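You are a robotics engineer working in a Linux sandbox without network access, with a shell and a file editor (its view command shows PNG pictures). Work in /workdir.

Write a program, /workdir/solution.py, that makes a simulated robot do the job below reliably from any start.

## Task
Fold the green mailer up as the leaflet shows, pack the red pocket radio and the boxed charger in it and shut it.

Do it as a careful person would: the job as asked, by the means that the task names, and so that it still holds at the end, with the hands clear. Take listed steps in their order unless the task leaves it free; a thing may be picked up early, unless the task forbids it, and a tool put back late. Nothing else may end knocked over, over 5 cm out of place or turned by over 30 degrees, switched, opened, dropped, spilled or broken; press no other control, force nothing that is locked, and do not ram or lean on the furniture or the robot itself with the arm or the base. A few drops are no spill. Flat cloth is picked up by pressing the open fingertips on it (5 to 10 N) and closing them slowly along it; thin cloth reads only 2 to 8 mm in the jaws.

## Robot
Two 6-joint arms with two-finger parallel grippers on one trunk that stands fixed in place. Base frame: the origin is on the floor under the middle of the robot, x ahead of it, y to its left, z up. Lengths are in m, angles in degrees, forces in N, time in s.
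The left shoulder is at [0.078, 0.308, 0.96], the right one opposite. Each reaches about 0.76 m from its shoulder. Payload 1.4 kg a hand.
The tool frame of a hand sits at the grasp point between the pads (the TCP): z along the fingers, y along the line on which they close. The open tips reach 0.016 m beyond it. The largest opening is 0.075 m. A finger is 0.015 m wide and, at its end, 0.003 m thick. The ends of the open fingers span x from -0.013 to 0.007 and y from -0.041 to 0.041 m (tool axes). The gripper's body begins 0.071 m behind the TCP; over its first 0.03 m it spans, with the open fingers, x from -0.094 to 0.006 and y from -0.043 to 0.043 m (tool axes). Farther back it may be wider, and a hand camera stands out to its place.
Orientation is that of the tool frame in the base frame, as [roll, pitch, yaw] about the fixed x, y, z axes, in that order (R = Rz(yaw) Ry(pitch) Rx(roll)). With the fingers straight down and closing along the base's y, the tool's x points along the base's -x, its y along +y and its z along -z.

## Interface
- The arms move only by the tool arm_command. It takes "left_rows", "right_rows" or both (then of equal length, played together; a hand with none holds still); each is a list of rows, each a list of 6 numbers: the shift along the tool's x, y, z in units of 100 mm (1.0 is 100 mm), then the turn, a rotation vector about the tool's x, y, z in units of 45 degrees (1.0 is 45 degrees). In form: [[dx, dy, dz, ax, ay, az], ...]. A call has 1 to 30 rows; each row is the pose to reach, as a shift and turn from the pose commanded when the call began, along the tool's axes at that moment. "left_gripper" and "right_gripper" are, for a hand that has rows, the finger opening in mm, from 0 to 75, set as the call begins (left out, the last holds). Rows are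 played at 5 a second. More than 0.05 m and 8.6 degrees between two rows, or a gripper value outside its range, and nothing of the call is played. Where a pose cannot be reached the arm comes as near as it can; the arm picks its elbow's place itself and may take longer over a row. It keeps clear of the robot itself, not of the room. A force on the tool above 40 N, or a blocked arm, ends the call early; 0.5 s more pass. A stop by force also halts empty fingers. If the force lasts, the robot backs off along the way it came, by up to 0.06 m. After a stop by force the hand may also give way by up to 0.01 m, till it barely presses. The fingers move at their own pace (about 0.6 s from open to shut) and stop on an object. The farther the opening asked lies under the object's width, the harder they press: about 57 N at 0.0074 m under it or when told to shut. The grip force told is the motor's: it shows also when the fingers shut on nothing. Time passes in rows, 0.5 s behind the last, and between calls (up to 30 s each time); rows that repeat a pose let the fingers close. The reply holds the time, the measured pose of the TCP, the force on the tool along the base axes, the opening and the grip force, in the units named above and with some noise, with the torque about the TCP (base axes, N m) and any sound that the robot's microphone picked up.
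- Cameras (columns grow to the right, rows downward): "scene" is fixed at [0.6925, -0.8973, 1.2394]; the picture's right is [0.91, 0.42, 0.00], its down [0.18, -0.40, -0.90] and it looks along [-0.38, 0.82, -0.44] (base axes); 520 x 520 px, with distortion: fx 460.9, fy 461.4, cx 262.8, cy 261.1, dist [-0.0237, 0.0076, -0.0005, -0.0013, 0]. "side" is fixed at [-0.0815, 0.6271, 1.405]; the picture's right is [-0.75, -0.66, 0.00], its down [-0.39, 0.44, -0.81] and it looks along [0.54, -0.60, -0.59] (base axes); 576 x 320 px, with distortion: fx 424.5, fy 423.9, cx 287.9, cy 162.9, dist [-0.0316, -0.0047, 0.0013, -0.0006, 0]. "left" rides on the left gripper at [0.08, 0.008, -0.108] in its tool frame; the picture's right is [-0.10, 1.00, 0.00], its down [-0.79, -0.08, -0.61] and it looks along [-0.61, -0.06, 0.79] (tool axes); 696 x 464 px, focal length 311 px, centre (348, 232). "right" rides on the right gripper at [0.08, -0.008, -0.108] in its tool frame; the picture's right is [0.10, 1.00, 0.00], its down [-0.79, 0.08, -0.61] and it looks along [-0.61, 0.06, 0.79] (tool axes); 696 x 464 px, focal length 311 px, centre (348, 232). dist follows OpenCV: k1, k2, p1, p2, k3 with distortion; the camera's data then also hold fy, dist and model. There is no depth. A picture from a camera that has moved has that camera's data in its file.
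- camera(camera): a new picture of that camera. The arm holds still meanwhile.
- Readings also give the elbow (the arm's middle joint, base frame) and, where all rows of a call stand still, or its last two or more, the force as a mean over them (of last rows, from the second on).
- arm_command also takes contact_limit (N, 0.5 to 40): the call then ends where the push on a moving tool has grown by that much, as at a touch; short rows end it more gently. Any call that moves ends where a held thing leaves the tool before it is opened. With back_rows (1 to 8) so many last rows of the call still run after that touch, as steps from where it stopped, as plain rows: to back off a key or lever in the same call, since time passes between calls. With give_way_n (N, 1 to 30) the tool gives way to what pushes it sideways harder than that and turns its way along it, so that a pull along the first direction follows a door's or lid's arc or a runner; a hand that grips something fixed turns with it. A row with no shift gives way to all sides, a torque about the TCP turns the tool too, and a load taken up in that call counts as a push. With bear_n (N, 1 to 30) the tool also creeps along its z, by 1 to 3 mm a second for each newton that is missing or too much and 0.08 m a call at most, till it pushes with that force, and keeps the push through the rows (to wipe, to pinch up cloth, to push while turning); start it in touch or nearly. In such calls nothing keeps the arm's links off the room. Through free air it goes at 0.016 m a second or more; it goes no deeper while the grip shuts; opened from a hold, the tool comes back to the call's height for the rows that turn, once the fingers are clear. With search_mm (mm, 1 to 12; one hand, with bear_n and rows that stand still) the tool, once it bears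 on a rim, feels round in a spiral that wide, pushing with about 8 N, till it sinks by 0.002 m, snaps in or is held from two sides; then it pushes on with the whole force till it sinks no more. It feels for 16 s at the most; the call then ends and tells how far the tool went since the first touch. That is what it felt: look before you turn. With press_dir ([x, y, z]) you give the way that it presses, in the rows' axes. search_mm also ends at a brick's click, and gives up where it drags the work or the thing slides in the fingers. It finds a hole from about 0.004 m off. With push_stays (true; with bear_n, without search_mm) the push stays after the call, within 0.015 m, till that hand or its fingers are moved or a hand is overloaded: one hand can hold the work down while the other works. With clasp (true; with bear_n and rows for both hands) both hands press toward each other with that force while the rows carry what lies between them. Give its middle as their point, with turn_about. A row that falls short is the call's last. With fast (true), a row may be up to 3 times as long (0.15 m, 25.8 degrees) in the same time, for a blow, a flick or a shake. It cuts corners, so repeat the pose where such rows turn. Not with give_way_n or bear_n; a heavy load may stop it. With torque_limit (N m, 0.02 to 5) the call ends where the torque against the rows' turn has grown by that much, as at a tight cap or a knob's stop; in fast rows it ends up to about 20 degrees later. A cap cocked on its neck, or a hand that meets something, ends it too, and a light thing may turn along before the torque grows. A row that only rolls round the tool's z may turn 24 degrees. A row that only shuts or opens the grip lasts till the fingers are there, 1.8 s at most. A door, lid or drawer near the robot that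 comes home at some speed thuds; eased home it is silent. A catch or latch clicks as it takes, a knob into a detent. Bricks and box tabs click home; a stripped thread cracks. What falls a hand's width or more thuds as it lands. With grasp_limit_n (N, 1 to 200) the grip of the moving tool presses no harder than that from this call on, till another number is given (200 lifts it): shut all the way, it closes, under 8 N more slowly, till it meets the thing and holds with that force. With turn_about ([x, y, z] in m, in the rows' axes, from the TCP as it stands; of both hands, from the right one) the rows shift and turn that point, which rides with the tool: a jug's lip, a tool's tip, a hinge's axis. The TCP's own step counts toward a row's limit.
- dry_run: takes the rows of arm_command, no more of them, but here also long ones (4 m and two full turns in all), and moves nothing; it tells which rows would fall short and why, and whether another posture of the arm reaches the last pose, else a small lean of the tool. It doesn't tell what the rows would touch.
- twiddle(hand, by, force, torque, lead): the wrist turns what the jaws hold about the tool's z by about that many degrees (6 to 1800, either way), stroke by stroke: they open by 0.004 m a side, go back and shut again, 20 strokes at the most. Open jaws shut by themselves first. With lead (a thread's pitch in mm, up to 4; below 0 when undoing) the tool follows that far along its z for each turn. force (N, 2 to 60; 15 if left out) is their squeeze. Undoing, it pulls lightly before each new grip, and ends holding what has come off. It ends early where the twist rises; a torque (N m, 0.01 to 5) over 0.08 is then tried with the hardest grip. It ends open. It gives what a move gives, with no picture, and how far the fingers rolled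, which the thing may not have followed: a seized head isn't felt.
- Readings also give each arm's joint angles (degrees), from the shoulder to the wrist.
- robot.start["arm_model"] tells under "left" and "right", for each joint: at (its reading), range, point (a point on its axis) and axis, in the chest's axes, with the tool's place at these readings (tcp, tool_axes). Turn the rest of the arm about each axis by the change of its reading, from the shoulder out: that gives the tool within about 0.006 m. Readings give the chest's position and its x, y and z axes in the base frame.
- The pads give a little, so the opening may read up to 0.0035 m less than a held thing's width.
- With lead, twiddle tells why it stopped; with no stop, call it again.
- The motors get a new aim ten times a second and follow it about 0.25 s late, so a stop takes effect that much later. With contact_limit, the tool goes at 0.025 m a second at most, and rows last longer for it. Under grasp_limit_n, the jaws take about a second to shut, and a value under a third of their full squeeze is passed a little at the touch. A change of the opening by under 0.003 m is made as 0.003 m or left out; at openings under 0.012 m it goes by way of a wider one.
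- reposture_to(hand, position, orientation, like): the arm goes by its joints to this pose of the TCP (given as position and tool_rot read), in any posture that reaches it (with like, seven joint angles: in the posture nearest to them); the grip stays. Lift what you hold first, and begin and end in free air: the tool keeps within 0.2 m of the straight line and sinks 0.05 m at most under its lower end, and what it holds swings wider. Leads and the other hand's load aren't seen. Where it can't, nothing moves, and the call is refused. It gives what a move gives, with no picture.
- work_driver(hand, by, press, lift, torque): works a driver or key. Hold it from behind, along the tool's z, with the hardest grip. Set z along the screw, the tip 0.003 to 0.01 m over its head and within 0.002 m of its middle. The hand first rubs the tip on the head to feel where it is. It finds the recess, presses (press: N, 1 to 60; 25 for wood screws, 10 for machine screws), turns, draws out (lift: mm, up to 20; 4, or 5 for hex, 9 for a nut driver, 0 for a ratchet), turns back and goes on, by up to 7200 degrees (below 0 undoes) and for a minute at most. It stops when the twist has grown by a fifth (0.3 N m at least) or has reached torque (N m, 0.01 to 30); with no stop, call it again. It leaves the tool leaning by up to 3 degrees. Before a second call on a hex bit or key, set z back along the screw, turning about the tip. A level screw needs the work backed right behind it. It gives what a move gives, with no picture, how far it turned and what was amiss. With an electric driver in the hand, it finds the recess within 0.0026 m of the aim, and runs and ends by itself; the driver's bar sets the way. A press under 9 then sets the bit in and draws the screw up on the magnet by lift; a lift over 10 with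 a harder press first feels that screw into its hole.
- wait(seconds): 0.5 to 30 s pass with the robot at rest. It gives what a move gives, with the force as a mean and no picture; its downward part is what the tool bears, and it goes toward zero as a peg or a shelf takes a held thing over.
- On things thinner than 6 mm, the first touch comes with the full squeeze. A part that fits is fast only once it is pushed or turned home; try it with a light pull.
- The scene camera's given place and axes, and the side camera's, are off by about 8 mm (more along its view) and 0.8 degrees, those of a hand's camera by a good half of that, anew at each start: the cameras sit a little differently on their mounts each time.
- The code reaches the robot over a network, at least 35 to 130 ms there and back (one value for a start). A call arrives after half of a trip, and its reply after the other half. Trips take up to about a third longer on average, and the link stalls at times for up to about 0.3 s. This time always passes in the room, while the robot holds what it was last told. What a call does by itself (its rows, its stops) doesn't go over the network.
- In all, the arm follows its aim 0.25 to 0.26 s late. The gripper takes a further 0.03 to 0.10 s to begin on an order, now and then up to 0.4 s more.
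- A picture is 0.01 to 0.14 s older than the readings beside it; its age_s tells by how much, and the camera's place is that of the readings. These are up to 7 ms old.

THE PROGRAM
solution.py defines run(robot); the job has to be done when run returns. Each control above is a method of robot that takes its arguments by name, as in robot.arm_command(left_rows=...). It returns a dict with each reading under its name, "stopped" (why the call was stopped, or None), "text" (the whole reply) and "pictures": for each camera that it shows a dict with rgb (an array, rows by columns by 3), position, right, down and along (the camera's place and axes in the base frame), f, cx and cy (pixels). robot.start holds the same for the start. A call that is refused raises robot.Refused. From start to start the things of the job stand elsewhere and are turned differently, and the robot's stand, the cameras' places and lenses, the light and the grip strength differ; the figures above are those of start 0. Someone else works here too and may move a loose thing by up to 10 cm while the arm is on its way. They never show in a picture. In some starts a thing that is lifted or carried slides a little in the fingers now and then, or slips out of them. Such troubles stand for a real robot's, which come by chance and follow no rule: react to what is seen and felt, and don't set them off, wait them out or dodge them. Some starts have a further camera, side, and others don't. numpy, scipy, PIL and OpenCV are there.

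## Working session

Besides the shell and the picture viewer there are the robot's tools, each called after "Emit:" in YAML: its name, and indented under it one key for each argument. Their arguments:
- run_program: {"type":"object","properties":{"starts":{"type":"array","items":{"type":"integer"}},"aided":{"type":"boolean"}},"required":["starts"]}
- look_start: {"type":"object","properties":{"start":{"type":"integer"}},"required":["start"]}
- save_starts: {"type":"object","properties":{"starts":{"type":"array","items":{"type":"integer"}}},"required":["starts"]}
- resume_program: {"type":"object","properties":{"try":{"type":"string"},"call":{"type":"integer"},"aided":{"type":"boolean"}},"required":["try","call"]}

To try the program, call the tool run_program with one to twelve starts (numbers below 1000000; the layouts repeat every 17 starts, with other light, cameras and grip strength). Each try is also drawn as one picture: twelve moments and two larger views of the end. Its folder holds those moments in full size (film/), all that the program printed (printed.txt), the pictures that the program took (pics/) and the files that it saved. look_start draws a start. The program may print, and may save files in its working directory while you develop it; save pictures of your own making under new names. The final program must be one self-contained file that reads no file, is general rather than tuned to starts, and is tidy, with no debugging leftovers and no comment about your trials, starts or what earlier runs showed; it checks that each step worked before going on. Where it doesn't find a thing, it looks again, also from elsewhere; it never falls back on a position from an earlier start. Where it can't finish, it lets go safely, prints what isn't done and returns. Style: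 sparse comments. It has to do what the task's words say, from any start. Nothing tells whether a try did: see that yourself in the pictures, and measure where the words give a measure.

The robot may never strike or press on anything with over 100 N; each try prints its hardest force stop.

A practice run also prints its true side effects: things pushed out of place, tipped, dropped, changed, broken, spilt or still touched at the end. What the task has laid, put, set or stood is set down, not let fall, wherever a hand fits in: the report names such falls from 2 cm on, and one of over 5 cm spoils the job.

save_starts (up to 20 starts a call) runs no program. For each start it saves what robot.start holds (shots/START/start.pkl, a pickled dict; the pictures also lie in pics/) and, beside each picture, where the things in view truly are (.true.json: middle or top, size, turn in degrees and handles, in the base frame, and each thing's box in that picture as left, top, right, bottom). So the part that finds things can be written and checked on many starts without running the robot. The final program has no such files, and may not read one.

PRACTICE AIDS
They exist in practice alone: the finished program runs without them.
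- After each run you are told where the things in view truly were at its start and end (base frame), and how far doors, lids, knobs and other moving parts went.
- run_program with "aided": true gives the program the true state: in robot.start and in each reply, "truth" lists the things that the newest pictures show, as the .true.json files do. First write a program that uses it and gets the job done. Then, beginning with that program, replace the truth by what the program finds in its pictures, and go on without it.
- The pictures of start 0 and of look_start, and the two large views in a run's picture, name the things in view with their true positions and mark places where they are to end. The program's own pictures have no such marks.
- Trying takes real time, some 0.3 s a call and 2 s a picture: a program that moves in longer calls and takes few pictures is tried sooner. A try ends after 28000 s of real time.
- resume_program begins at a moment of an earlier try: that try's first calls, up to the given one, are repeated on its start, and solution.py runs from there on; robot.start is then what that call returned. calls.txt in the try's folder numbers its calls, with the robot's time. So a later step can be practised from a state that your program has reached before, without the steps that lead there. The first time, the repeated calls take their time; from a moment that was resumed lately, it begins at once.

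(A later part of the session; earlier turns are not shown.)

```bash
cd /workdir; cat src/kin.py src/card.py src/arm.py
```

```text
import cv2
import numpy as np
from scipy.ndimage import map_coordinates
from scipy.optimize import least_squares
from scipy.spatial.transform import Rotation as Rot

HANDS = ('left', 'right')
SIDE = {'left': 1.0, 'right': -1.0}
UP = np.array([0.0, 0.0, 1.0])
TABLE = 0.74
JOINT_RANGE = np.array([[-148, 173], [-88, 118], [2, 175], [-88, 88], [2, 178], [-118, 118]], float)


def vec(*a):
    return np.array(a, float)


def mm(*a):
    return np.array(a, float) / 1000


def unit(v):
    return np.asarray(v, float) / np.linalg.norm(v)


def turn(axis, deg):
    return cv2.Rodrigues(unit(axis) * np.radians(deg))[0]


def pose(R=None, p=None):
    T = np.eye(4)
    if R is not None:
        T[:3, :3] = R
    if p is not None:
        T[:3, 3] = p
    return T


def inv(T):
    return pose(T[:3, :3].T, -T[:3, :3].T @ T[:3, 3])


def apply(T, pts):
    return np.asarray(pts, float) @ T[:3, :3].T + T[:3, 3]


def about(point, axis, deg):
    R = turn(axis, deg)
    return pose(R, np.asarray(point, float) - R @ point)


def nudge(x):
    """Pose of a rotation vector in degrees and a shift in millimetres."""
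    return pose(cv2.Rodrigues(np.radians(x[:3]))[0], np.asarray(x[3:]) / 1000)


def on_table(x, y, yaw):
    return pose(turn(UP, yaw), (x, y, TABLE))


def heading(deg):
    return vec(np.cos(np.radians(deg)), np.sin(np.radians(deg)), 0)


def slanted(toward, tilt, camera):
    """Tool axes: fingers tilted from straight down toward one heading, the camera on the side of another."""
    z = np.sin(np.radians(tilt)) * heading(toward) - np.cos(np.radians(tilt)) * UP
    x = turn(np.cross(heading(toward), UP), tilt) @ heading(camera)
    return np.c_[x, np.cross(z, x), z]


def wrap(deg):
    return (deg + 180.0) % 360.0 - 180.0


def yaw_of(T):
    return np.degrees(np.arctan2(T[1, 0], T[0, 0]))


def rotvec(R):
    return Rot.from_matrix(R[:3, :3]).as_rotvec()


def blend(A, B, s):
    R = A[:3, :3] @ Rot.from_rotvec(s * rotvec(A[:3, :3].T @ B[:3, :3])).as_matrix()
    return pose(R, A[:3, 3] + s * (B[:3, 3] - A[:3, 3]))


def gap(A, B):
    return np.linalg.norm(A[:3, 3] - B[:3, 3]), np.degrees(np.linalg.norm(rotvec(A[:3, :3].T @ B[:3, :3])))


def joint_lines(hand):
    s = SIDE[hand]
    y, z = 0.3 * s, 0.96
    return [(vec(0.06, y, z), vec(0, 0, -s)), (vec(0.08, y, z), vec(0, 1, 0)),
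            (vec(0.08, y, z + 0.264), vec(0, 1, 0)), (vec(0.325, y, z + 0.324), vec(0, 1, 0)),
            (vec(0.399, y, z + 0.324), vec(0, 0, s)), (vec(0.399, y, z + 0.324), vec(-s, 0, 0))]


HOME = vec(0, 0, 90, 0, 90, 0)
TOOL_HOME = np.array([[0.0, 0, 1], [0, 1, 0], [-1, 0, 0]])


def forward(hand, q):
    """Tool pose and the joints' lines for six joint angles."""
    T, lines = np.eye(4), []
    for (p, a), d in zip(joint_lines(hand), np.asarray(q) - HOME):
        lines.append((apply(T, p), T[:3, :3] @ a))
        T = T @ about(p, a, d)
    return T @ pose(TOOL_HOME, vec(0.5653, 0.3 * SIDE[hand], 1.24)), lines


def inverse(hand, T):
    """Joint angles for a tool pose (elbow up), or None where it is too far."""
    s = SIDE[hand]
    w = apply(T, vec(-0.044, 0, -0.1663)) - vec(0.06, 0.3 * s, 0.96)
    bearing = np.arctan2(w[1], w[0])
    c, n = np.cos(bearing), np.sin(bearing)
    R = np.array([[c, n, 0], [-n, c, 0], [0, 0, 1]]) @ T[:3, :3]
    swing = np.arcsin(np.clip(R[1, 2], -1, 1))
    pitch = np.arctan2(-R[2, 2], R[0, 2])
    r = np.hypot(w[0], w[1]) - 0.02 - 0.074 * np.cos(pitch)
    h = w[2] + 0.074 * np.sin(pitch)
    a, b, d = 0.264, np.hypot(0.245, 0.06), np.hypot(r, h)
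    if not abs(a - b) + 0.01 < d < a + b:
        return None
    q2 = np.arctan2(r, h) - np.arccos((a * a + d * d - b * b) / (2 * a * d))
    q3 = np.pi - np.arccos((a * a + b * b - d * d) / (2 * a * b)) + np.arctan2(0.06, 0.245)
    q4 = pitch - q2 - q3 + np.pi / 2
    y5 = vec(-np.sin(swing) * np.cos(pitch), np.cos(swing), np.sin(swing) * np.sin(pitch))
    roll = np.arctan2(R[:, 0] @ y5, R[:, 1] @ y5)
    return np.degrees([-s * bearing, q2, q3, q4, np.pi / 2 + s * swing, -s * roll])


def margin(hand, T):
    """Degrees left to the nearest joint limit; below zero where the pose can't be reached."""
    q = inverse(hand, T)
    if q is None:
        return -50.0
    stretch = q[2] - 26.0
    return min(np.min(q - JOINT_RANGE[:, 0]), np.min(JOINT_RANGE[:, 1] - q), stretch)


CARD = 2.7


def mirrored(half):
    return half + [(-x, y) for x, y in half[::-1]]


def panel_table():
    """The flat blank in mm (x right, y toward the lid): parent, point and axis of the crease, outline."""
    panels = {
        'base': (None, None, None, mirrored([(93.2, -51.4), (93.2, 51.4)])),
        'front': ('base', (0, -51.4), (-1, 0), mirrored([(5, -100), (9, -104), (10.5, -109.4), (90, -109.4), (90, -51.4)])),
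        'back': ('base', (0, 51.4), (1, 0), mirrored([(90, 51.4), (90, 109.3)])),
        'lid': ('back', (0, 109.3), (1, 0), mirrored([(82, 109.3), (82, 201.5), (83, 209.3)])),
        'tuck': ('lid', (0, 209.3), (1, 0), mirrored([(78, 209.3), (78, 238), (76, 249), (70, 256.5), (62, 260.3)]))}
    ear = [(90, 54.3), (133, 54.3), (137.3, 58.5), (137.3, 91.5), (112, 106), (90, 107)]
    wing = [(82, 111.5), (90, 113), (100, 117), (108, 123), (118, 134.5), (131.5, 152), (131.5, 185), (82, 201.5)]
    for side, s in (('right', 1), ('left', -1)):
        for name, parent, crease, outline in (
                ('front ear', 'front', 90, [(x, -y) for x, y in ear]), ('back ear', 'back', 90, ear),
                ('outer', 'base', 93.2, [(93.2, -52.5), (151.3, -52.5), (151.3, 52.5), (93.2, 52.5)]),
                ('top', side + ' outer', 151.3, [(151.3, -48.7), (158.1, -48.7), (158.1, 48.7), (151.3, 48.7)]),
                ('inner', side + ' top', 158.1, [(158.1, -48.5), (214, -45.8), (214, 45.8), (158.1, 48.5)]),
                ('wing', 'lid', 82, wing)):
            panels[f'{side} {name}'] = (parent, (s * crease, 0), (0, -s), [(s * x, y) for x, y in outline])
    return panels


PANELS = panel_table()


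def outline_of(name):
    """Anticlockwise corners in metres."""
    pts = np.array(PANELS[name][3], float) / 1000
    return pts if cv2.contourArea(pts.astype(np.float32), True) > 0 else pts[::-1]


def rim_of(name):
    """Points along a panel's edges, with their outward normals."""
    pts, normals, corners = [], [], outline_of(name)
    for a, b in zip(corners, np.roll(corners, -1, 0)):
        length = np.linalg.norm(b - a)
        if length > 0.008:
            t = (b - a) / length
            for s in np.linspace(0.003, length - 0.003, max(2, int(length / 0.004))):
                pts.append([*(a + s * t), 0])
                normals.append([t[1], -t[0], 0])
    return np.reshape(pts, (-1, 3)), np.reshape(normals, (-1, 3))


CORNERS = {name: np.c_[outline_of(name), np.zeros(len(PANELS[name][3]))] for name in PANELS}
RIMS = {name: rim_of(name) for name in PANELS}


class Mailer:
    """Where the mailer lies and how far each crease is folded."""

    def __init__(self, place, folds=None):
        self.place = place
        self.folds = dict.fromkeys(PANELS, 0.0) | (folds or {})

    def changed(self, folds=None, place=None):
        return Mailer(self.place if place is None else place, self.folds | (folds or {}))

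    def frames(self):
        """For each panel, the pose that takes its flat middle plane to where it is."""
        out = {}
        for name, (parent, point, axis, _) in PANELS.items():
            if parent is None:
                out[name] = self.place @ pose(p=mm(0, 0, CARD / 2))
            elif self.folds[name]:
                out[name] = out[parent] @ about(mm(*point, 0), (*axis, 0), self.folds[name])
            else:
                out[name] = out[parent]
        return out

    def corners(self):
        return [apply(T, CORNERS[name]) for name, T in self.frames().items()]


TIP = mm(1, 0, 16)
STIFFNESS = np.radians(vec(78, 78, 78, 15, 15, 15))
FLEX = vec(0.03, 0.04, 0.05, 0.35, 0.45, 0.1)
FRICTION_LAG = vec(0.1, 0.3, 0.3, 0.2, 0.2, 0.2)


class Trouble(Exception):
    pass


def weight_torques(hand, q):
    T, lines = forward(hand, q)
    p = [point for point, _ in lines]
    masses = [(0.8, (p[1] + p[2]) / 2, 1), (0.4, p[2], 1), (0.6, (p[2] + p[3]) / 2, 2), (0.4, p[3], 2),
              (0.4, p[4], 3), (0.9, apply(T, mm(-40, 0, -90)), 5)]
    out = np.zeros(6)
    for j, (point, axis) in enumerate(lines):
        lever = sum(m * (c - point) for m, c, last in masses if last >= j)
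        out[j] = 9.8 * (lever[0] * axis[1] - lever[1] * axis[0])
    return out


def camera_pose(picture):
    u, _, vt = np.linalg.svd(np.c_[picture['right'], picture['down'], picture['along']])
    return pose(u @ vt, picture['position'])


def tool_pose(reply, hand):
    return pose(Rot.from_euler('xyz', reply[hand + '_tool_rot'], degrees=True).as_matrix(), reply[hand + '_position'])


class Arm:
    """Translates between the poses that the motors read and the true ones."""

    def __init__(self, hand, start):
        self.hand = hand
        self.offsets, self.flex, self.base = np.zeros(6), FLEX.copy(), np.eye(4)
        self.drift = np.zeros(6)
        self.sent = self.wanted = self.read = tool_pose(start, hand)
        self.stated_mount = inv(self.read) @ camera_pose(start['pictures'][hand])
        self.mount = self.stated_mount
        self.opening = 75.0

    def true(self, read=None):
        q = inverse(self.hand, self.read if read is None else read)
        load = STIFFNESS * (q - inverse(self.hand, self.wanted)) if read is None else 0.0
        return self.base @ forward(self.hand, q + self.offsets + self.flex * (weight_torques(self.hand, q) + load))[0]

    def reading_for(self, T):
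        q = inverse(self.hand, inv(self.base) @ T)
        if q is None:
            raise Trouble(f'the {self.hand} hand cannot reach so far')
        q = q - self.offsets
        return forward(self.hand, q - self.flex * weight_torques(self.hand, q))[0]

    def slack(self, T):
        try:
            return margin(self.hand, self.reading_for(T))
        except Trouble:
            return -50.0

    def pushing(self, T, force, point=TIP):
        """The aim that makes the soft arm exert a force with the tool at T."""
        q = inverse(self.hand, inv(self.base) @ T)
        if q is None:
            raise Trouble(f'the {self.hand} hand cannot reach so far')
        tool, lines = forward(self.hand, q)
        torques = np.array([np.cross(axis, apply(tool, point) - c) @ force for c, axis in lines])
        return self.base @ forward(self.hand, q + torques * (1 / STIFFNESS + FLEX))[0]

    def ahead_of_friction(self, before, after):
        """The command that brings the readings to a pose in spite of the joints' friction."""
        q0, q1 = inverse(self.hand, before), inverse(self.hand, after)
        if q0 is None or q1 is None:
            raise Trouble(f'the {self.hand} hand cannot reach so far')
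        self.drift = np.clip(self.drift + 2.0 * (q1 - q0), -FRICTION_LAG, FRICTION_LAG)
        return forward(self.hand, q1 + self.drift)[0]


class Rig:
    mending = False

    def __init__(self, robot):
        self.robot, self.reply = robot, robot.start
        self.arms = {hand: Arm(hand, robot.start) for hand in HANDS}

    def take(self, reply):
        self.reply = reply
        for hand, arm in self.arms.items():
            arm.read = tool_pose(reply, hand)

    def settle(self, hand):
        """Make the pose that the controller holds a known one."""
        arm = self.arms[hand]
        angles = Rot.from_matrix(arm.read[:3, :3]).as_euler('xyz', degrees=True)
        arm.sent = arm.wanted = arm.read
        arm.drift = np.zeros(6)
        self.take(self.robot.reposture_to(hand=hand, position=arm.read[:3, 3].tolist(), orientation=angles.tolist(),
                                          like=list(self.reply[hand + '_joint angles'])))

    def move(self, paths, grips=None, speed=0.03, spin=6.5, rest=0, **options):
        """Lead the hands through lists of true poses, in step; tells whether they got to the end."""
        grips = grips or {}
        paths = {hand: [path] if isinstance(path, np.ndarray) else list(path) for hand, path in paths.items()}
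        count = max([len(path) for path in paths.values()], default=1)
        legs = {}
        for hand in sorted({*paths, *grips}):
            arm = self.arms[hand]
            stops = [arm.wanted] + [arm.reading_for(T) for T in paths.get(hand, [])]
            legs[hand] = stops + stops[-1:] * (count + 1 - len(stops))
        rows = {hand: [] for hand in legs}
        for i in range(count):
            size = np.max([gap(stops[i], stops[i + 1]) for stops in legs.values()], 0)
            n = max(1, int(np.ceil(max(size[0] / speed, size[1] / spin) - 1e-6)))
            for hand, stops in legs.items():
                rows[hand] += [blend(stops[i], stops[i + 1], (k + 1) / n) for k in range(n)]
        for hand in rows:
            rows[hand] += rows[hand][-1:] * rest
        for i in range(0, len(next(iter(rows.values()))), 30):
            if not self.play({hand: r[i:i + 30] for hand, r in rows.items()}, grips, options):
                return False
        return True

    def play(self, rows, grips, options):
        call, sent = {}, {}
        for hand, poses in rows.items():
            arm = self.arms[hand]
            commands = [arm.ahead_of_friction(a, b) for a, b in zip([arm.wanted] + poses, poses)]
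            steps = [inv(arm.sent) @ T for T in commands]
            call[hand + '_rows'] = [[*(10 * T[:3, 3]), *(np.degrees(rotvec(T)) / 45)] for T in steps]
            sent[hand] = commands[-1]
            if hand in grips:
                call[hand + '_gripper'] = arm.opening = float(grips[hand])
        self.take(self.robot.arm_command(**call, **options))
        stopped, text = self.reply['stopped'], self.reply['text']
        astray = [hand for hand in HANDS if stopped or f'{hand} hand out of reach' in text]
        for hand, T in sent.items():
            self.arms[hand].sent, self.arms[hand].wanted = T, rows[hand][-1]
        bystanders = {hand: self.arms[hand].true(self.arms[hand].wanted) for hand in astray if hand not in rows}
        for hand in astray:
            self.settle(hand)
        if bystanders and not self.mending:
            self.mending = True
            self.move(bystanders, speed=0.02, spin=4)
            self.mending = False
        return not astray

    def look(self, camera):
        picture = self.robot.camera(camera=camera)['pictures'][camera]
        view = View(picture, camera)
        if camera in self.arms:
            view.tool = view.pose @ inv(self.arms[camera].stated_mount)
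            self.locate(view)
        return view

    def locate(self, view):
        arm = self.arms[view.camera]
        view.pose = arm.true(view.tool) @ arm.mount
```

```bash
cd /workdir; cat src/job.py src/steps.py
```

```text
def bearing_from(hand, point):
    return np.degrees(np.arctan2(point[1] - 0.3 * SIDE[hand], point[0] - 0.06))


def with_tip(R, point, tip=TIP):
    return pose(R, point - R @ tip)


def raised(T, height):
    return pose(p=height * UP) @ T


def pad(opening, side):
    """End of one finger's pad, in tool axes."""
    return mm(1, side * opening / 2, 16)


class Job:
    def __init__(self, robot):
        self.rig = Rig(robot)
        self.arms = self.rig.arms
        self.mailer = None

    def at(self, R, x, y, z, tip=TIP):
        """Tool pose from axes and a fingertip's place (mm) in the mailer's frame."""
        return self.mailer.place @ with_tip(R, mm(x, y, z), tip)

    def leaning(self, hand, R, point, force, tip=TIP):
        return self.arms[hand].pushing(self.at(R, *point, tip), self.mailer.place[:3, :3] @ force, tip)

    def tip_at(self, hand, tip=TIP):
        return 1000 * apply(inv(self.mailer.place) @ self.arms[hand].true(), tip)

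    def pin(self, hand, R, x, y, force=12.0, opening=0, above=90):
        """Hold the card down on the table."""
        self.rig.move({hand: self.at(R, x, y, above)}, {hand: opening})
        self.rig.move({hand: [self.at(R, x, y, 10), self.at(R, x, y, 3), self.at(R, x, y, 0),
                              self.leaning(hand, R, (x, y, CARD), -force * UP)]}, speed=0.02, spin=4, rest=1)

    def unpin(self, hand, height=0.08):
        T = self.arms[hand].true()
        self.rig.move({hand: [T, raised(T, 0.008), raised(T, height)]}, speed=0.02, spin=4)

    def slide(self, goal, spots, force=6.0):
        """Drag the blank to a goal under two fingertips."""
        middle = pose(p=np.mean(list(spots.values()), 0))
        way = [blend(self.mailer.place @ middle, goal @ middle, s) @ inv(middle) for s in np.linspace(0, 1, 9)]
        down, along, ends = {}, {}, {}
        for hand, spot in spots.items():
            arm, track = self.arms[hand], np.array([apply(P, spot + mm(0, 0, 2)) for P in way])
            toward = bearing_from(hand, track[4])
            poses = [with_tip(slanted(toward, 24, toward + 180), p) for p in track]
            drags = [d / (np.linalg.norm(d) + 0.0005) for d in np.gradient(track, axis=0)]
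            down[hand] = [raised(poses[0], h) for h in (0.08, 0.01, 0.002, -0.001)] + [arm.pushing(poses[0], -force * UP)]
            along[hand] = [arm.pushing(T, force * (0.55 * drag - UP)) for T, drag in zip(poses, drags)]
            ends[hand] = track[-1] + 0.005 * drags[-1]
        self.rig.move({hand: path[0] for hand, path in down.items()}, dict.fromkeys(spots, 0))
        self.rig.move({hand: path[1:] for hand, path in down.items()}, speed=0.02, spin=4, rest=1)
        self.rig.move(along, speed=0.02, spin=4, rest=1)
        short = {hand: np.clip((end - apply(self.arms[hand].true(), TIP)) * (1, 1, 0), -0.025, 0.025) for hand, end in ends.items()}
        self.rig.move({hand: pose(p=short[hand]) @ along[hand][-1] for hand in spots}, speed=0.01, rest=1)
        ends = {hand: self.arms[hand].true() for hand in spots}
        self.rig.move({hand: [T, raised(T, 0.008), raised(T, 0.09)] for hand, T in ends.items()}, speed=0.02, spin=4)
        self.mailer = self.mailer.changed(place=goal)

    def raise_edge(self, hand, arc, camera, reach, angle, force, rise):
        """Press a pad against a flat flap's edge and swing the flap up by that grip."""
        R = slanted(arc.inward, 5, camera)
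        tip = pad(60, np.sign(R[:, 1] @ arc.out(0)))
        press = lambda point, push: self.leaning(hand, R, point, push, tip)
        inward, start = -arc.out(0), arc.point(0, reach + 8) * (1, 1, 0)
        self.rig.move({hand: self.at(R, *(start + 30 * UP), tip)}, {hand: 60})
        self.rig.move({hand: [self.at(R, *(start + 5 * UP), tip), press(start, -1.5 * UP)]}, speed=0.015, rest=1)
        floor = self.tip_at(hand, tip)[2]
        for push in (2.0, 3.2, 4.4, (4.4 + force) / 2, force):
            here = self.tip_at(hand, tip)
            here[2] = floor
            self.rig.move({hand: press(here + inward, push * inward - 2 * UP)}, speed=0.005, rest=1)
        tips(self, 'catch', hand, tip)
        here = self.tip_at(hand, tip)
        reach = (arc.origin - here) @ inward
        self.rig.move({hand: [press(here + reach * (inward + arc.out(a)), min(1, a / 15) * rise * arc.up(a) - force * arc.out(a))
                              for a in np.linspace(0, angle, 9)]}, speed=0.004, rest=1)
        tips(self, 'arc', hand, tip)
        peek(self.rig, 'lifted', hand)
        T = self.arms[hand].true()
        self.rig.move({hand: [T, pose(p=self.mailer.place[:3, :3] @ arc.out(0) * 0.025) @ T]})

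    def behind(self, hand, arc, camera, angle, reach, tilt, force=0.0):
        """The aim that puts the shut fingertips on the outer face of a flap."""
        point = arc.point(angle, reach) - (CARD / 2 + 3) * arc.up(angle) * min(1, angle / 30)
        return self.leaning(hand, slanted(arc.inward, tilt, camera), point, force * arc.up(angle))

    def sweep(self, hand, steps, tip=TIP):
        """Lead a fingertip through steps of axes, place and force, making up for its lag."""
        lead = np.zeros(3)
        for R, point, force in steps:
            self.rig.move({hand: self.leaning(hand, R, point + lead, force, tip)}, speed=0.008, rest=1)
            lead = np.clip(lead + 0.8 * (point - self.tip_at(hand, tip)), -20, 20)
        return lead

    def spot(self, panel, folds, x, y):
        """A point of a folded panel (mm) and the normal of its inner face, in the mailer's frame."""
        T = self.mailer.changed(folds, np.eye(4)).frames()[panel]
        return 1000 * apply(T, mm(x, y, 0)), T[:3, 2]

    def against(self, hand, R, panel, folds, x, y, force=0.0, clear=5.0, tip=TIP):
        """The aim that pushes on a panel's outer face."""
        point, normal = self.spot(panel, folds, x, y)
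        return self.leaning(hand, R, point - clear * normal, force * normal, tip)

    def observe(self, creases=(), hands=HANDS):
        if 'DRY' in globals(): return
        self.mailer, n = refine(self.mailer, [self.rig.look(hand) for hand in hands], creases, (40, 24, 12, 6, 3, 3))
        seen(self, creases, n)

    def survey_pose(self, hand, target=(0, 0, 20), distance=0.3):
        target = apply(self.mailer.place, mm(*target))
        toward = bearing_from(hand, target)
        return viewing(target, slanted(toward, 12, toward + 180), distance)


def sided(hand, toward, tilt, camera):
    """Tool axes given for the right hand, mirrored for the left."""
    return slanted(toward, tilt, camera) if hand == 'right' else slanted(180 - toward, tilt, 180 - camera)


def other(hand):
    return 'left' if hand == 'right' else 'right'


class Arc:
    """The swing of a flap about its crease, in the mailer's frame (mm)."""

    def __init__(self, x, y, outward):
        self.origin, self.outward, self.inward = vec(x, y, CARD / 2), outward, outward + 180

    def out(self, angle):
        return np.cos(np.radians(angle)) * heading(self.outward) + np.sin(np.radians(angle)) * UP

    def up(self, angle):
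        return self.out(angle + 90)

    def point(self, angle, reach):
        return self.origin + reach * self.out(angle)

    def push(self, R, angle, reach, force=0.0):
        """The step that puts the shut fingertips on the flap's outer face."""
        return R, self.point(angle, reach) - (CARD / 2 + 3) * self.up(angle) * min(1, angle / 30), force * self.up(angle)


def sideways(hand, tilt, lean):
    """Tool axes for a side wall: closing across it, tilted in toward the box and leaning away from the lid."""
    return sided(hand, 180, tilt, 270) @ turn((0, 1, 0), -lean)


class Folding(Job):
    def ear(self, hand, wall):
        s, name = -SIDE[hand], f'{hand} {wall} ear'
        if wall == 'back':
            way, holds = 1, [(155, 50, 248), (155, 50, 248), (140, 48, 230), (125, 45, 215)]
        else:
            way, holds = -1, [(165, 52, 258), (165, 52, 258), (165, 52, 258), (163, 51, 256)]

        def step(angle, force):
            *hold, y = [np.interp(angle, (0, 35, 90, 140), column) for column in (*zip(*holds), (60, 64, 70, 64))]
            point, normal = self.spot(name, {name: angle}, s * 127, way * y)
            return sided(hand, *hold), point - 6 * normal, force * normal

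        aside = pose(p=self.mailer.place[:3, :3] @ mm(s * 55, -15 * way, 45))
        first = self.leaning(hand, *step(-45, 0))
        self.rig.move({hand: [raised(aside @ first, 0.04), aside @ first, first]}, {hand: 0})
        self.sweep(hand, [step(*a) for a in ((0, 2), (20, 3), (40, 2.5), (65, 2), (90, 2), (115, 2), (140, 2))])
        self.rig.move({hand: self.leaning(hand, *step(160, 1.5))}, speed=0.008, rest=1)
        peek(self.rig, name, other(hand))
        self.mailer = self.mailer.changed({name: 85})
        back = [self.leaning(hand, *step(angle, 0)) for angle in (140, 115, 90, 60)]
        self.rig.move({hand: back + [aside @ back[-1]]}, speed=0.02)

    def press_up(self, hand, wall):
        """Stand a wall up again that has been leant back."""
        s = -SIDE[hand]
        arc = Arc(s * 82, 51.4, 90) if wall == 'back' else Arc(s * 65, -51.4, -90)
        R = sided(hand, 182, 60, 272) if wall == 'back' else sided(hand, 135, 34, 325)
        aside = pose(p=self.mailer.place[:3, :3] @ mm(s * 90, 0, 20))
        first = self.leaning(hand, *arc.push(R, 42, 42))
        self.rig.move({hand: [aside @ first, first]}, {hand: 0})
        self.rig.move({hand: [self.leaning(hand, *arc.push(R, a, 38, f)) for a, f in ((70, 1), (92, 4))]}, speed=0.008, rest=2)
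        peek(self.rig, wall + ' pressed', other(hand))
        self.rig.move({hand: [first, aside @ first]}, speed=0.02)

    def catch(self, hand, R, start, inward, force, tip=TIP):
        """Slide a fingertip along the table against an edge; gives where it stopped."""
        self.rig.move({hand: [self.at(R, *(start + 5 * UP), tip), self.leaning(hand, R, start, -1.5 * UP, tip)]}, speed=0.015, rest=1)
        floor = self.tip_at(hand, tip)[2]
        for push in (2.0, 3.2, 4.4, (4.4 + force) / 2, force):
            here = np.r_[self.tip_at(hand, tip)[:2], floor]
            self.rig.move({hand: self.leaning(hand, R, here + inward, push * inward - 2 * UP, tip)}, speed=0.005, rest=1)
        return self.tip_at(hand, tip)

    def lift_edge(self, hand, arc, reach, R):
        """Bend a flat flap up a little by the grip of a fingertip on its edge."""
        inward, start = -arc.out(0), arc.point(0, reach + 14) * (1, 1, 0)
        self.rig.move({hand: self.at(R, *(start + 40 * UP))}, {hand: 0})
        here = self.catch(hand, R, start, inward, 10)
        radius = (arc.origin - here) @ inward
        lift = [self.leaning(hand, R, here + radius * (inward + arc.out(a)) - sink * UP, force * inward + 1.5 * UP * min(1, a / 8))
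                for a, sink, force in ((0, 0, 10), (8, 0, 10), (16, 0, 10), (24, 0, 9), (34, 1, 7.5), (48, 3, 6))]
        self.rig.move({hand: lift}, speed=0.004, rest=1)
        polar(self, hand, arc); peek(self.rig, 'lifted', hand)
        self.rig.move({hand: self.at(R, *(start + 45 * UP))})

    def side(self, hand):
        s, outward = -SIDE[hand], 90 + 90 * SIDE[hand]
        self.lift_edge(hand, Arc(s * 154.5, -22, outward), 59.5, sideways(hand, 14, 3))
        self.crease_top(hand)
        peek(self.rig, 'free', hand); save(self, hand + '2')

    def crease_top(self, hand):
        """Clamp the inner wall and the strip beside it, and fold the outer wall's top crease over the fingertips."""
        s = -SIDE[hand]
        arc = Arc(s * 93.2, -30, 90 + 90 * SIDE[hand])
        R = sideways(hand, 58, 4)
        lower = pad(40, -np.sign(R[2, 1]))
        self.rig.move({hand: [self.at(R, s * 232, -30, z, lower) for z in (40, 4)]}, {hand: 40})
        self.rig.move({hand: [self.at(R, s * x, -30, z, lower) for x, z in ((185, 4), (160, 12))]}, speed=0.012)
        self.sweep(hand, [(R, arc.point(a, 59) - 1.5 * arc.up(a), 2 * arc.up(a)) for a in (22, 30)], lower)
        for opening in (24, 10):
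            self.rig.move({hand: self.leaning(hand, R, arc.point(30, 59) - 1.5 * arc.up(30), 2 * arc.up(30), pad(opening, np.sign(lower[1])))},
                          {hand: opening}, speed=0.004)
        self.sweep(hand, [(R, arc.point(31, 59), 1.5 * arc.up(31))] * 2)
        self.rig.move({}, {hand: 0}, rest=5, grasp_limit_n=40)
        polar(self, hand, arc); peek(self.rig, 'clamped', hand)

        def held(outer, wall, force):
            R = sideways(hand, 90 - wall, np.interp(wall, (32, 120), (4, 14)))
            return self.leaning(hand, R, arc.point(outer, 58) + 2.5 * arc.out((outer + wall) / 2 + 45), force * arc.up(outer))

        for path in (((28, 50, -1), (22, 70, -2.5)), ((13, 96, -3), (5, 121, -3.5)), ((40, 118, 2), (68, 116, 3)), ((56, 108, 1), (42, 98, 0))):
            self.rig.move({hand: [held(*p) for p in path]}, speed=0.008, spin=5, rest=1)
            if path[-1][1] > 120: peek(self.rig, str(path[-1]), hand)
        self.mailer = self.mailer.changed({f'{hand} outer': 26, f'{hand} top': 50, f'{hand} inner': 5})
        self.rig.move({}, {hand: 30}, rest=2)
        self.rig.move({hand: held(42, 98, 0) @ pose(p=mm(0, 0, -80))})

    def hold_walls(self, hand):
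        """Draw the front and back walls upright by the two ears on this hand's side, and keep them so."""
        s, edge = -SIDE[hand], mm(-28, 0, -8)
        R = sided(hand, 181, 46, 182)
        self.rig.move({hand: [self.at(R, s * 115, -8, 110, edge)]}, {hand: 50})
        self.rig.move({hand: [self.at(R, s * 98, 0, 68, edge)]}, {hand: 70})
        lead = self.sweep(hand, [(R, vec(s * 98, 1, 62), np.zeros(3))] * 2, edge)
        self.rig.move({hand: self.leaning(hand, R, vec(s * 98, 1, 56) + lead, -3 * UP, edge)}, speed=0.005, rest=1)
        for opening, force in ((70, 8), (56, 11)):
            self.rig.move({hand: self.leaning(hand, R, vec(s * 98, 1, 56) + lead, -force * UP, edge)}, {hand: opening}, speed=0.008, rest=2)
        tips(self, 'drawn', hand, edge); peek(self.rig, 'drawn', hand)

    def roll(self, hand):
        """With one finger behind the outer wall, roll the inner wall over the ears with the other and pinch it home."""
        s, lead = -SIDE[hand], np.zeros(3)

        def jaws(tilt, lean, opening, x, z, push=0.0, down=0.0):
            R = sideways(hand, tilt, lean)
            point, tip = vec(s * x, -14, z), pad(opening, np.sign(s * R[0, 1]))
            return point, tip, self.leaning(hand, R, point + lead, vec(-s * push, 0, -down), tip)

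        self.rig.move({hand: [jaws(30, 10, 48, 235, 90)[2], jaws(55, 10, 48, 215, 24)[2]]}, {hand: 48})
        for step in ((55, 12, 48, 165, 24, 1), (54, 14, 48, 134, 26, 2), (43, 18, 48, 110, 30, 3, 1), (28, 22, 48, 94.5, 26, 3, 3.5),
                     (20, 24, 38, 94.5, 24, 2, 3.5), (12, 26, 28, 94.5, 23, 1, 3), (4, 26, 18, 94.5, 22, 0, 2.5)):
            point, tip, aim = jaws(*step)
            for _ in range(2):
                if self.rig.move({hand: aim}, {hand: step[2]}, speed=0.008, spin=4, rest=2, grasp_limit_n=30):
                    break
            lead = np.clip(lead + 0.6 * (point - self.tip_at(hand, tip)), -6, 6)
        self.rig.move({hand: jaws(-2, 26, 9.5, 95, 22)[2]}, {hand: 0}, speed=0.004, rest=7, grasp_limit_n=35)
        tips(self, 'pinch', hand); peek(self.rig, 'pinch', hand)
        for tilt, z, down in ((-5, 21, 1), (-7, 11, 7)):
            self.rig.move({hand: jaws(tilt, 26, 9.5, 95, z, 0, down)[2]}, {hand: 0}, speed=0.004, rest=4, grasp_limit_n=6)
        peek(self.rig, 'slid', hand)
        self.mailer = self.mailer.changed({f'{hand} {part}': 90 for part in ('outer', 'top', 'inner', 'front ear', 'back ear')})
        self.rig.move({hand: jaws(-7, 26, 9.5, 95, 12)[2]}, {hand: 36}, rest=2)
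        self.rig.move({hand: [self.at(sideways(hand, 0, lean), s * 90, -14, z) for lean, z in ((26, 20), (16, 82))]}, speed=0.02)

    def seat(self, hand):
        """Press the rolled wall's top, so that its tab goes fully into the slot."""
        s, R = -SIDE[hand], sideways(hand, 0, 14)
        self.rig.move({}, {hand: 0}, rest=2, grasp_limit_n=200)
        lead = self.sweep(hand, [(R, vec(s * 88.5, -14, 68), np.zeros(3))] * 2)
        self.rig.move({hand: [self.leaning(hand, R, vec(s * 88.5, -14, 62) + lead, -f * UP) for f in (2, 18)]}, speed=0.008, rest=2)
        tips(self, 'seat', hand); peek(self.rig, 'seat', hand)
        self.unpin(hand, 0.06)
```

```bash
cd /workdir; cat src/see.py src/calib.py
```

```text
class View:
    """A picture with its camera."""

    def __init__(self, picture, camera):
        self.camera, self.pose, self.tool = camera, camera_pose(picture), None
        self.rgb = np.ascontiguousarray(picture['rgb'], np.uint8)
        self.focal = vec(picture['f'], picture.get('fy', picture['f']))
        self.centre = vec(picture['cx'], picture['cy']) - 0.5
        self.dist = picture.get('dist')
        r, g, b = cv2.split(cv2.GaussianBlur(self.rgb.astype(np.float32), (0, 0), 0.8))
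        self.tint = g - r
        self.green = (g - np.maximum(r, b) > 0.2 * g + 3) & (g > 22)
        self.plain = (g - r < 0.1 * g) & (r > 75)

    def project(self, pts, camera=None):
        q = apply(inv(self.pose if camera is None else camera), pts)
        xy = q[..., :2] / np.maximum(q[..., 2:], 0.005)
        if self.dist is not None:
            k1, k2, p1, p2, k3 = self.dist
            x, y = xy[..., 0], xy[..., 1]
            r2 = np.minimum(x * x + y * y, 1.5)
            k = 1 + r2 * (k1 + r2 * (k2 + r2 * k3))
            xy = np.stack([x * k + 2 * p1 * x * y + p2 * (r2 + 2 * x * x),
                           y * k + p1 * (r2 + 2 * y * y) + 2 * p2 * x * y], -1)
        return np.clip(xy * self.focal + self.centre, -9000, 9000)

    def sample(self, image, uv, outside=0.0):
        return map_coordinates(np.asarray(image, np.float32), [uv[..., 1], uv[..., 0]], order=1, cval=outside)

    def faces(self, mailer):
        """For each panel, the pose of the face that the camera sees."""
        out = {}
        for name, T in mailer.frames().items():
            facing = np.sign((self.pose[:3, 3] - T[:3, 3]) @ T[:3, 2])
            out[name] = T @ pose(p=mm(0, 0, facing * CARD / 2))
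        return out

    def silhouette(self, mailer):
        mask = np.zeros(self.green.shape, np.uint8)
        for name, T in self.faces(mailer).items():
            pts = clipped(apply(T, CORNERS[name]), self.pose)
            if len(pts) > 2:
                cv2.fillPoly(mask, [np.round(self.project(pts) * 8).astype(np.int32)], 1, shift=3)
        return mask

    def edges(self, mailer, reach):
        """Matches of the mailer's outline with the picture's green edges, sought up to reach pixels away."""
        mask = cv2.morphologyEx(self.silhouette(mailer), cv2.MORPH_CLOSE, np.ones((7, 7), np.uint8))
        frames = mailer.frames()
        names, local, uv, tangent, outward = [], [], [], [], []
        for name, T in self.faces(mailer).items():
            pts, normals = RIMS[name]
            ahead = apply(inv(self.pose) @ T, pts)[:, 2] > 0.03
            pts, normals = pts[ahead], normals[ahead]
            here = self.project(apply(T, pts))
            names += [name] * len(pts)
            local.append(apply(inv(frames[name]) @ T, pts))
            uv.append(here)
            tangent.append(self.project(apply(T, pts + 0.001 * np.cross(UP, normals))) - here)
            outward.append(self.project(apply(T, pts + 0.001 * normals)) - here)
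        local, uv, tangent, outward = map(np.vstack, (local, uv, tangent, outward))
        normal = tangent[:, ::-1] * (1, -1) / (np.linalg.norm(tangent, axis=1)[:, None] + 1e-9)
        normal *= np.sign((normal * outward).sum(1))[:, None]
        rim = (self.sample(mask, uv + 2.5 * normal, 1) < 0.1) & (self.sample(mask, uv - 2.5 * normal) > 0.9)
        names, local, uv, normal = np.array(names)[rim], local[rim], uv[rim], normal[rim]
        steps = np.arange(-reach - 5, reach + 5.1, 0.5)
        line = uv[:, None] + normal[:, None] * steps[:, None]
        tint = self.sample(self.tint, line, np.nan)
        drop = np.nan_to_num(tint[:, 8:-12] - tint[:, 12:-8])
        drop *= self.sample(self.plain, line[:, 20:]) * self.sample(self.green, line[:, 4:-16]) > 0.5
        best = np.clip((drop * (1 - 0.3 * (steps[10:-10] / reach) ** 2)).argmax(1), 1, drop.shape[1] - 2)
        a, b, c = (drop[np.arange(len(best)), best + k] for k in (-1, 0, 1))
        shift = steps[10:-10][best] + np.clip(0.25 * (a - c) / np.minimum(a - 2 * b + c, -1e-3), -0.5, 0.5)
        ok = (b > 9) & (np.abs(shift) < reach - 0.3)
        return Edges(self, names[ok], local[ok], (uv + normal * shift[:, None])[ok], normal[ok])


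class Edges:
    def __init__(self, view, names, local, uv, normal):
        self.view, self.names, self.local, self.uv, self.normal = view, names, local, uv, normal
        self.groups = {name: names == name for name in set(names)}

    def points(self, frames):
        pts = np.zeros_like(self.local)
        for name, group in self.groups.items():
            pts[group] = apply(frames[name], self.local[group])
        return pts

    def misses(self, pts, camera=None):
        return ((self.view.project(pts, camera) - self.uv) * self.normal).sum(1)


def clipped(pts, camera):
    """The part of a polygon that lies before the camera."""
    depth = (pts - camera[:3, 3]) @ camera[:3, 2] - 0.02
    if depth.min() > 0:
        return pts
    out = []
    for a, b, da, db in zip(pts, np.roll(pts, -1, 0), depth, np.roll(depth, -1)):
        if da > 0:
            out.append(a)
        if da * db < 0:
            out.append(a + (b - a) * da / (da - db))
    return np.array(out)


CELL = 0.005
GRID = np.stack(np.meshgrid(np.arange(-0.1, 1.05, CELL), np.arange(-0.8, 0.8, CELL), [TABLE], indexing='ij'), -1)[:, :, 0]


def from_above(view, image, height=0.0):
    pts = GRID + height * UP
    ahead = (pts - view.pose[:3, 3]) @ view.pose[:3, 2] > 0.6 * np.linalg.norm(pts - view.pose[:3, 3], axis=-1)
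    return view.sample(image, view.project(pts)) * ahead


def find_blank(views):
    """Rough place of the flat blank, and the share of it that was seen."""
    evidence = np.mean([from_above(v, v.green.astype(np.float32) - v.plain) for v in views], 0).astype(np.float32)
    best, half = (-np.inf,), 56
    for yaw in range(0, 360, 4):
        shape = np.zeros((2 * half + 1, 2 * half + 1), np.float32)
        for pts in Mailer(pose(turn(UP, yaw))).corners():
            cv2.fillPoly(shape, [np.round((pts[:, 1::-1] / CELL + half) * 8).astype(np.int32)], 1.0, shift=3)
        padded = cv2.copyMakeBorder(evidence, half, half, half, half, cv2.BORDER_CONSTANT)
        score = cv2.matchTemplate(padded, cv2.GaussianBlur(shape, (0, 0), 1.5), cv2.TM_CCORR) / shape.sum()
        i, j = np.unravel_index(score.argmax(), score.shape)
        best = max(best, (score[i, j], *GRID[i, j, :2], yaw))
    return on_table(*best[1:]), best[0]


def register(view, mailer, reaches=(40, 25, 15, 8, 5, 3, 3)):
    """Move the view's camera till the mailer fits the picture; gives the weights of that pose, or None."""
    start = view.pose
    for reach in reaches:
        edges = view.edges(mailer, reach)
        if len(edges.uv) < 60:
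            break
        pts = edges.points(mailer.frames())
        fit = least_squares(lambda x: np.r_[edges.misses(pts, view.pose @ nudge(x[:6])) + x[6], reach * x[6] / 2],
                            np.zeros(7), loss='cauchy', f_scale=max(0.7, reach / 6), x_scale=[1, 1, 1, 4, 4, 4, 1], ftol=1e-4)
        view.pose = view.pose @ nudge(fit.x[:6])
    else:
        if np.sum(np.abs(fit.fun) < 1) > 100 and np.median(np.abs(fit.fun)) < 0.7:
            spread = 2.5 * np.linalg.inv(fit.jac.T @ fit.jac)[:6, :6] + np.diag(vec(0.08, 0.08, 0.08, 0.3, 0.3, 0.3) ** 2)
            return np.linalg.cholesky(np.linalg.inv(spread)).T
    view.pose = start
    return None


FINGER_CORNERS = np.array([mm(6.8, 39, 14.5), mm(6.8, -39, 14.5)])


def finger_corners(views, mount):
    """Pixels of the two open fingertips: they alone are dark in every picture."""
    bright = cv2.GaussianBlur(np.max([v.rgb[..., 1] for v in views], 0).astype(np.float32), (0, 0), 0.6)
    found = []
    for u, v in np.round(views[0].project(FINGER_CORNERS, mount)).astype(int):
        patch = cv2.resize(bright[v - 35:v + 55, u - 45:u + 45], None, fx=4, fy=4, interpolation=cv2.INTER_CUBIC)
        finger, behind = np.percentile(patch[-60:], 12), np.percentile(patch[:140], 25)
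        _, labels = cv2.connectedComponents((patch < (finger + behind) / 2).astype(np.uint8))
        bottom = labels[-1][labels[-1] > 0]
        if not len(bottom):
            return None
        rows, cols = np.nonzero(labels == np.bincount(bottom).argmax())
        top, middle = rows.min(), cols[rows < rows.min() + 7].mean()
        if top < 20:
            return None
        found.append([u - 45 + (middle + 0.5) / 4 - 0.5, v - 35 + top / 4 - 0.5])
    return np.array(found)


def refine(mailer, views, creases=(), reaches=(24, 12, 6, 3, 3)):
    """Fit the mailer's place and the named creases to the pictures' edges."""
    def tried(x):
        return mailer.changed({name: mailer.folds[name] + d for name, d in zip(creases, x[3:])},
                              mailer.place @ nudge((0, 0, x[0], x[1], x[2], 0)))

    def misses(x):
        frames = tried(x).frames()
        return np.concatenate([e.misses(e.points(frames)) for e in found] + [x * 0.02 * reach])

    for reach in reaches:
        found = [view.edges(mailer, reach) for view in views]
        fit = least_squares(misses, np.zeros(3 + len(creases)), loss='cauchy', f_scale=max(1.0, reach / 5), ftol=1e-3)
        mailer = tried(fit.x)
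    return mailer, int(np.sum(np.abs(fit.fun) < 1.5))


HAND_HULL = np.array([(x, s * y, z) for s in (1, -1) for x, y, z in (
    (0, 41, 16), (-80, 60, -60), (6, 60, -60), (-94, 60, -100), (6, 60, -100), (105, 30, -95), (105, 30, -140),
    (-80, 35, -200), (-10, 35, -200))]) / 1000
PARKED = {hand: pose(slanted(0, 10, 180), (0.27, 0.43 * SIDE[hand], 0.93)) for hand in HANDS}


def viewing(target, R, distance):
    """Tool pose whose camera has the target just beyond the fingertips."""
    return pose(R, target - R @ (distance * unit((-0.48, 0, 0.87)) + mm(80, 0, -108)))


def aloft(T):
    """Whether the hand is well above the near part of the table and clear of the robot's beam."""
    x, _, z = apply(T, HAND_HULL).T
    return z.min() > TABLE + 0.08 and np.all((x > 0.16) | (z > 0.98)) and np.all(x < 0.4 + 0.5 * (z - TABLE))


def varied_views(arm, target, count, known):
    """Safe poses that show the target, with joint angles as unlike each other and the known ones as can be."""
    rng, s, pool = np.random.default_rng(len(known)), SIDE[arm.hand], []
    for _ in range(1500):
        R = slanted(s * rng.uniform(-170, 60), rng.uniform(0, 55), 180 + s * rng.uniform(-140, 50))
        T = viewing(target + rng.uniform(-0.05, 0.05, 3) * (1, 1, 0), R, rng.uniform(0.24, 0.42))
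        if (R @ unit((-0.48, 0, 0.87)))[2] < -0.68 and s * apply(T, HAND_HULL)[:, 1].min() > -0.3 and aloft(T) \
                and margin(arm.hand, T) > 6:
            pool.append((inverse(arm.hand, T), T))
    chosen, known, last = [], list(known) or [inverse(arm.hand, PARKED[arm.hand])], PARKED[arm.hand]
    while pool and len(chosen) < count:
        spread = [min(np.linalg.norm((q - k) * (1.5, 1.5, 1.5, 1, 1, 0.6)) for k in known) for q, _ in pool]
        q, T = pool.pop(int(np.argmax(spread)))
        way = [blend(A, T, t) for A in (last, PARKED[arm.hand]) for t in np.linspace(0.1, 0.9, 7)]
        if all(aloft(W) and margin(arm.hand, W) > 2 for W in way):
            chosen.append(T)
            known.append(q)
            last = T
    return chosen


class Calibration:
    """Finds the arms' and hand cameras' errors from pictures of the flat blank."""
    DOUBT = vec(1.2, 1, 1, 3, 3, 3, 0.3, 0.6, 0.05, 8, 4, 2.5, 0.5, 0.5, 0.5, 4, 4, 4, 0.1, 0.1)

    def __init__(self, rig):
        self.rig, self.places, self.sights, self.corners = rig, [], [], {}
        self.errors = np.zeros((2, len(self.DOUBT)))
        self.views = []

    def survey(self, place, count):
        """Take pictures of the blank where it lies now; gives its exact place."""
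        self.places.append(place)
        self.views = []
        for hand, arm in self.rig.arms.items():
            known = [s[1] for s in self.sights if s[0] == hand]
            good = 0
            for T in varied_views(arm, apply(place, mm(0, 50, 0)), 2 * count, known):
                self.rig.move({hand: T}, {hand: 75}, speed=0.042, spin=7.5, rest=2)
                good += self.add(self.rig.look(hand))
                if good == count:
                    break
            self.rig.move({hand: PARKED[hand]}, speed=0.042, spin=7.5)
            if good + len(known) < 3:
                raise Trouble(f'the {hand} camera did not get a clear view of the blank')
            if hand not in self.corners:
                own = [v for v in self.views if v.camera == hand]
                self.corners[hand] = (own[0], finger_corners(own, arm.stated_mount))
        self.solve()
        for view in self.views:
            self.rig.locate(view)
        return self.places[-1]

    def add(self, view):
        self.views.append(view)
        place = self.places[-1]
        weights = register(view, Mailer(place))
        if weights is None:
            place = find_blank([view])[0]
            weights = register(view, Mailer(place))
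        if weights is None:
            return False
        q = inverse(view.camera, view.tool)
        self.sights.append((view.camera, q, weight_torques(view.camera, q), len(self.places) - 1,
                            inv(view.pose) @ place, weights))
        return True

    def solve(self):
        def unpack(x):
            errors = x[:self.errors.size].reshape(2, -1)
            moved = [P @ nudge((0, 0, d[0], d[1], d[2], 0)) for P, d in zip(self.places, x[errors.size:].reshape(-1, 3))]
            for arm, e in zip(self.rig.arms.values(), errors):
                shoulder = pose(p=joint_lines(arm.hand)[0][0])
                arm.offsets, arm.base = e[:6], shoulder @ nudge(e[6:12]) @ inv(shoulder)
                arm.mount = arm.stated_mount @ nudge(e[12:18])
                arm.flex = FLEX + vec(0, 0, 0, e[18], e[19], 0)
            return errors, moved

        def misses(x):
            errors, places = unpack(x)
            out = [(errors / self.DOUBT).ravel()]
            for hand, q, torques, epoch, seen, weights in self.sights:
                arm = self.rig.arms[hand]
                D = seen @ inv(places[epoch]) @ arm.base @ forward(hand, q + arm.offsets + arm.flex * torques)[0] @ arm.mount
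                out.append(weights @ np.r_[np.degrees(cv2.Rodrigues(D[:3, :3])[0].ravel()), 1000 * D[:3, 3]])
            for hand, (view, uv) in self.corners.items():
                if uv is not None:
                    out.append((view.project(FINGER_CORNERS, self.rig.arms[hand].mount) - uv).ravel() / 0.4)
            return np.concatenate(out)

        x = np.r_[self.errors.ravel(), np.zeros(3 * len(self.places))]
        x = least_squares(misses, x, max_nfev=6).x
        self.fit = least_squares(misses, x, loss='soft_l1', f_scale=2.0, max_nfev=8)
        self.errors, self.places = unpack(self.fit.x)
```

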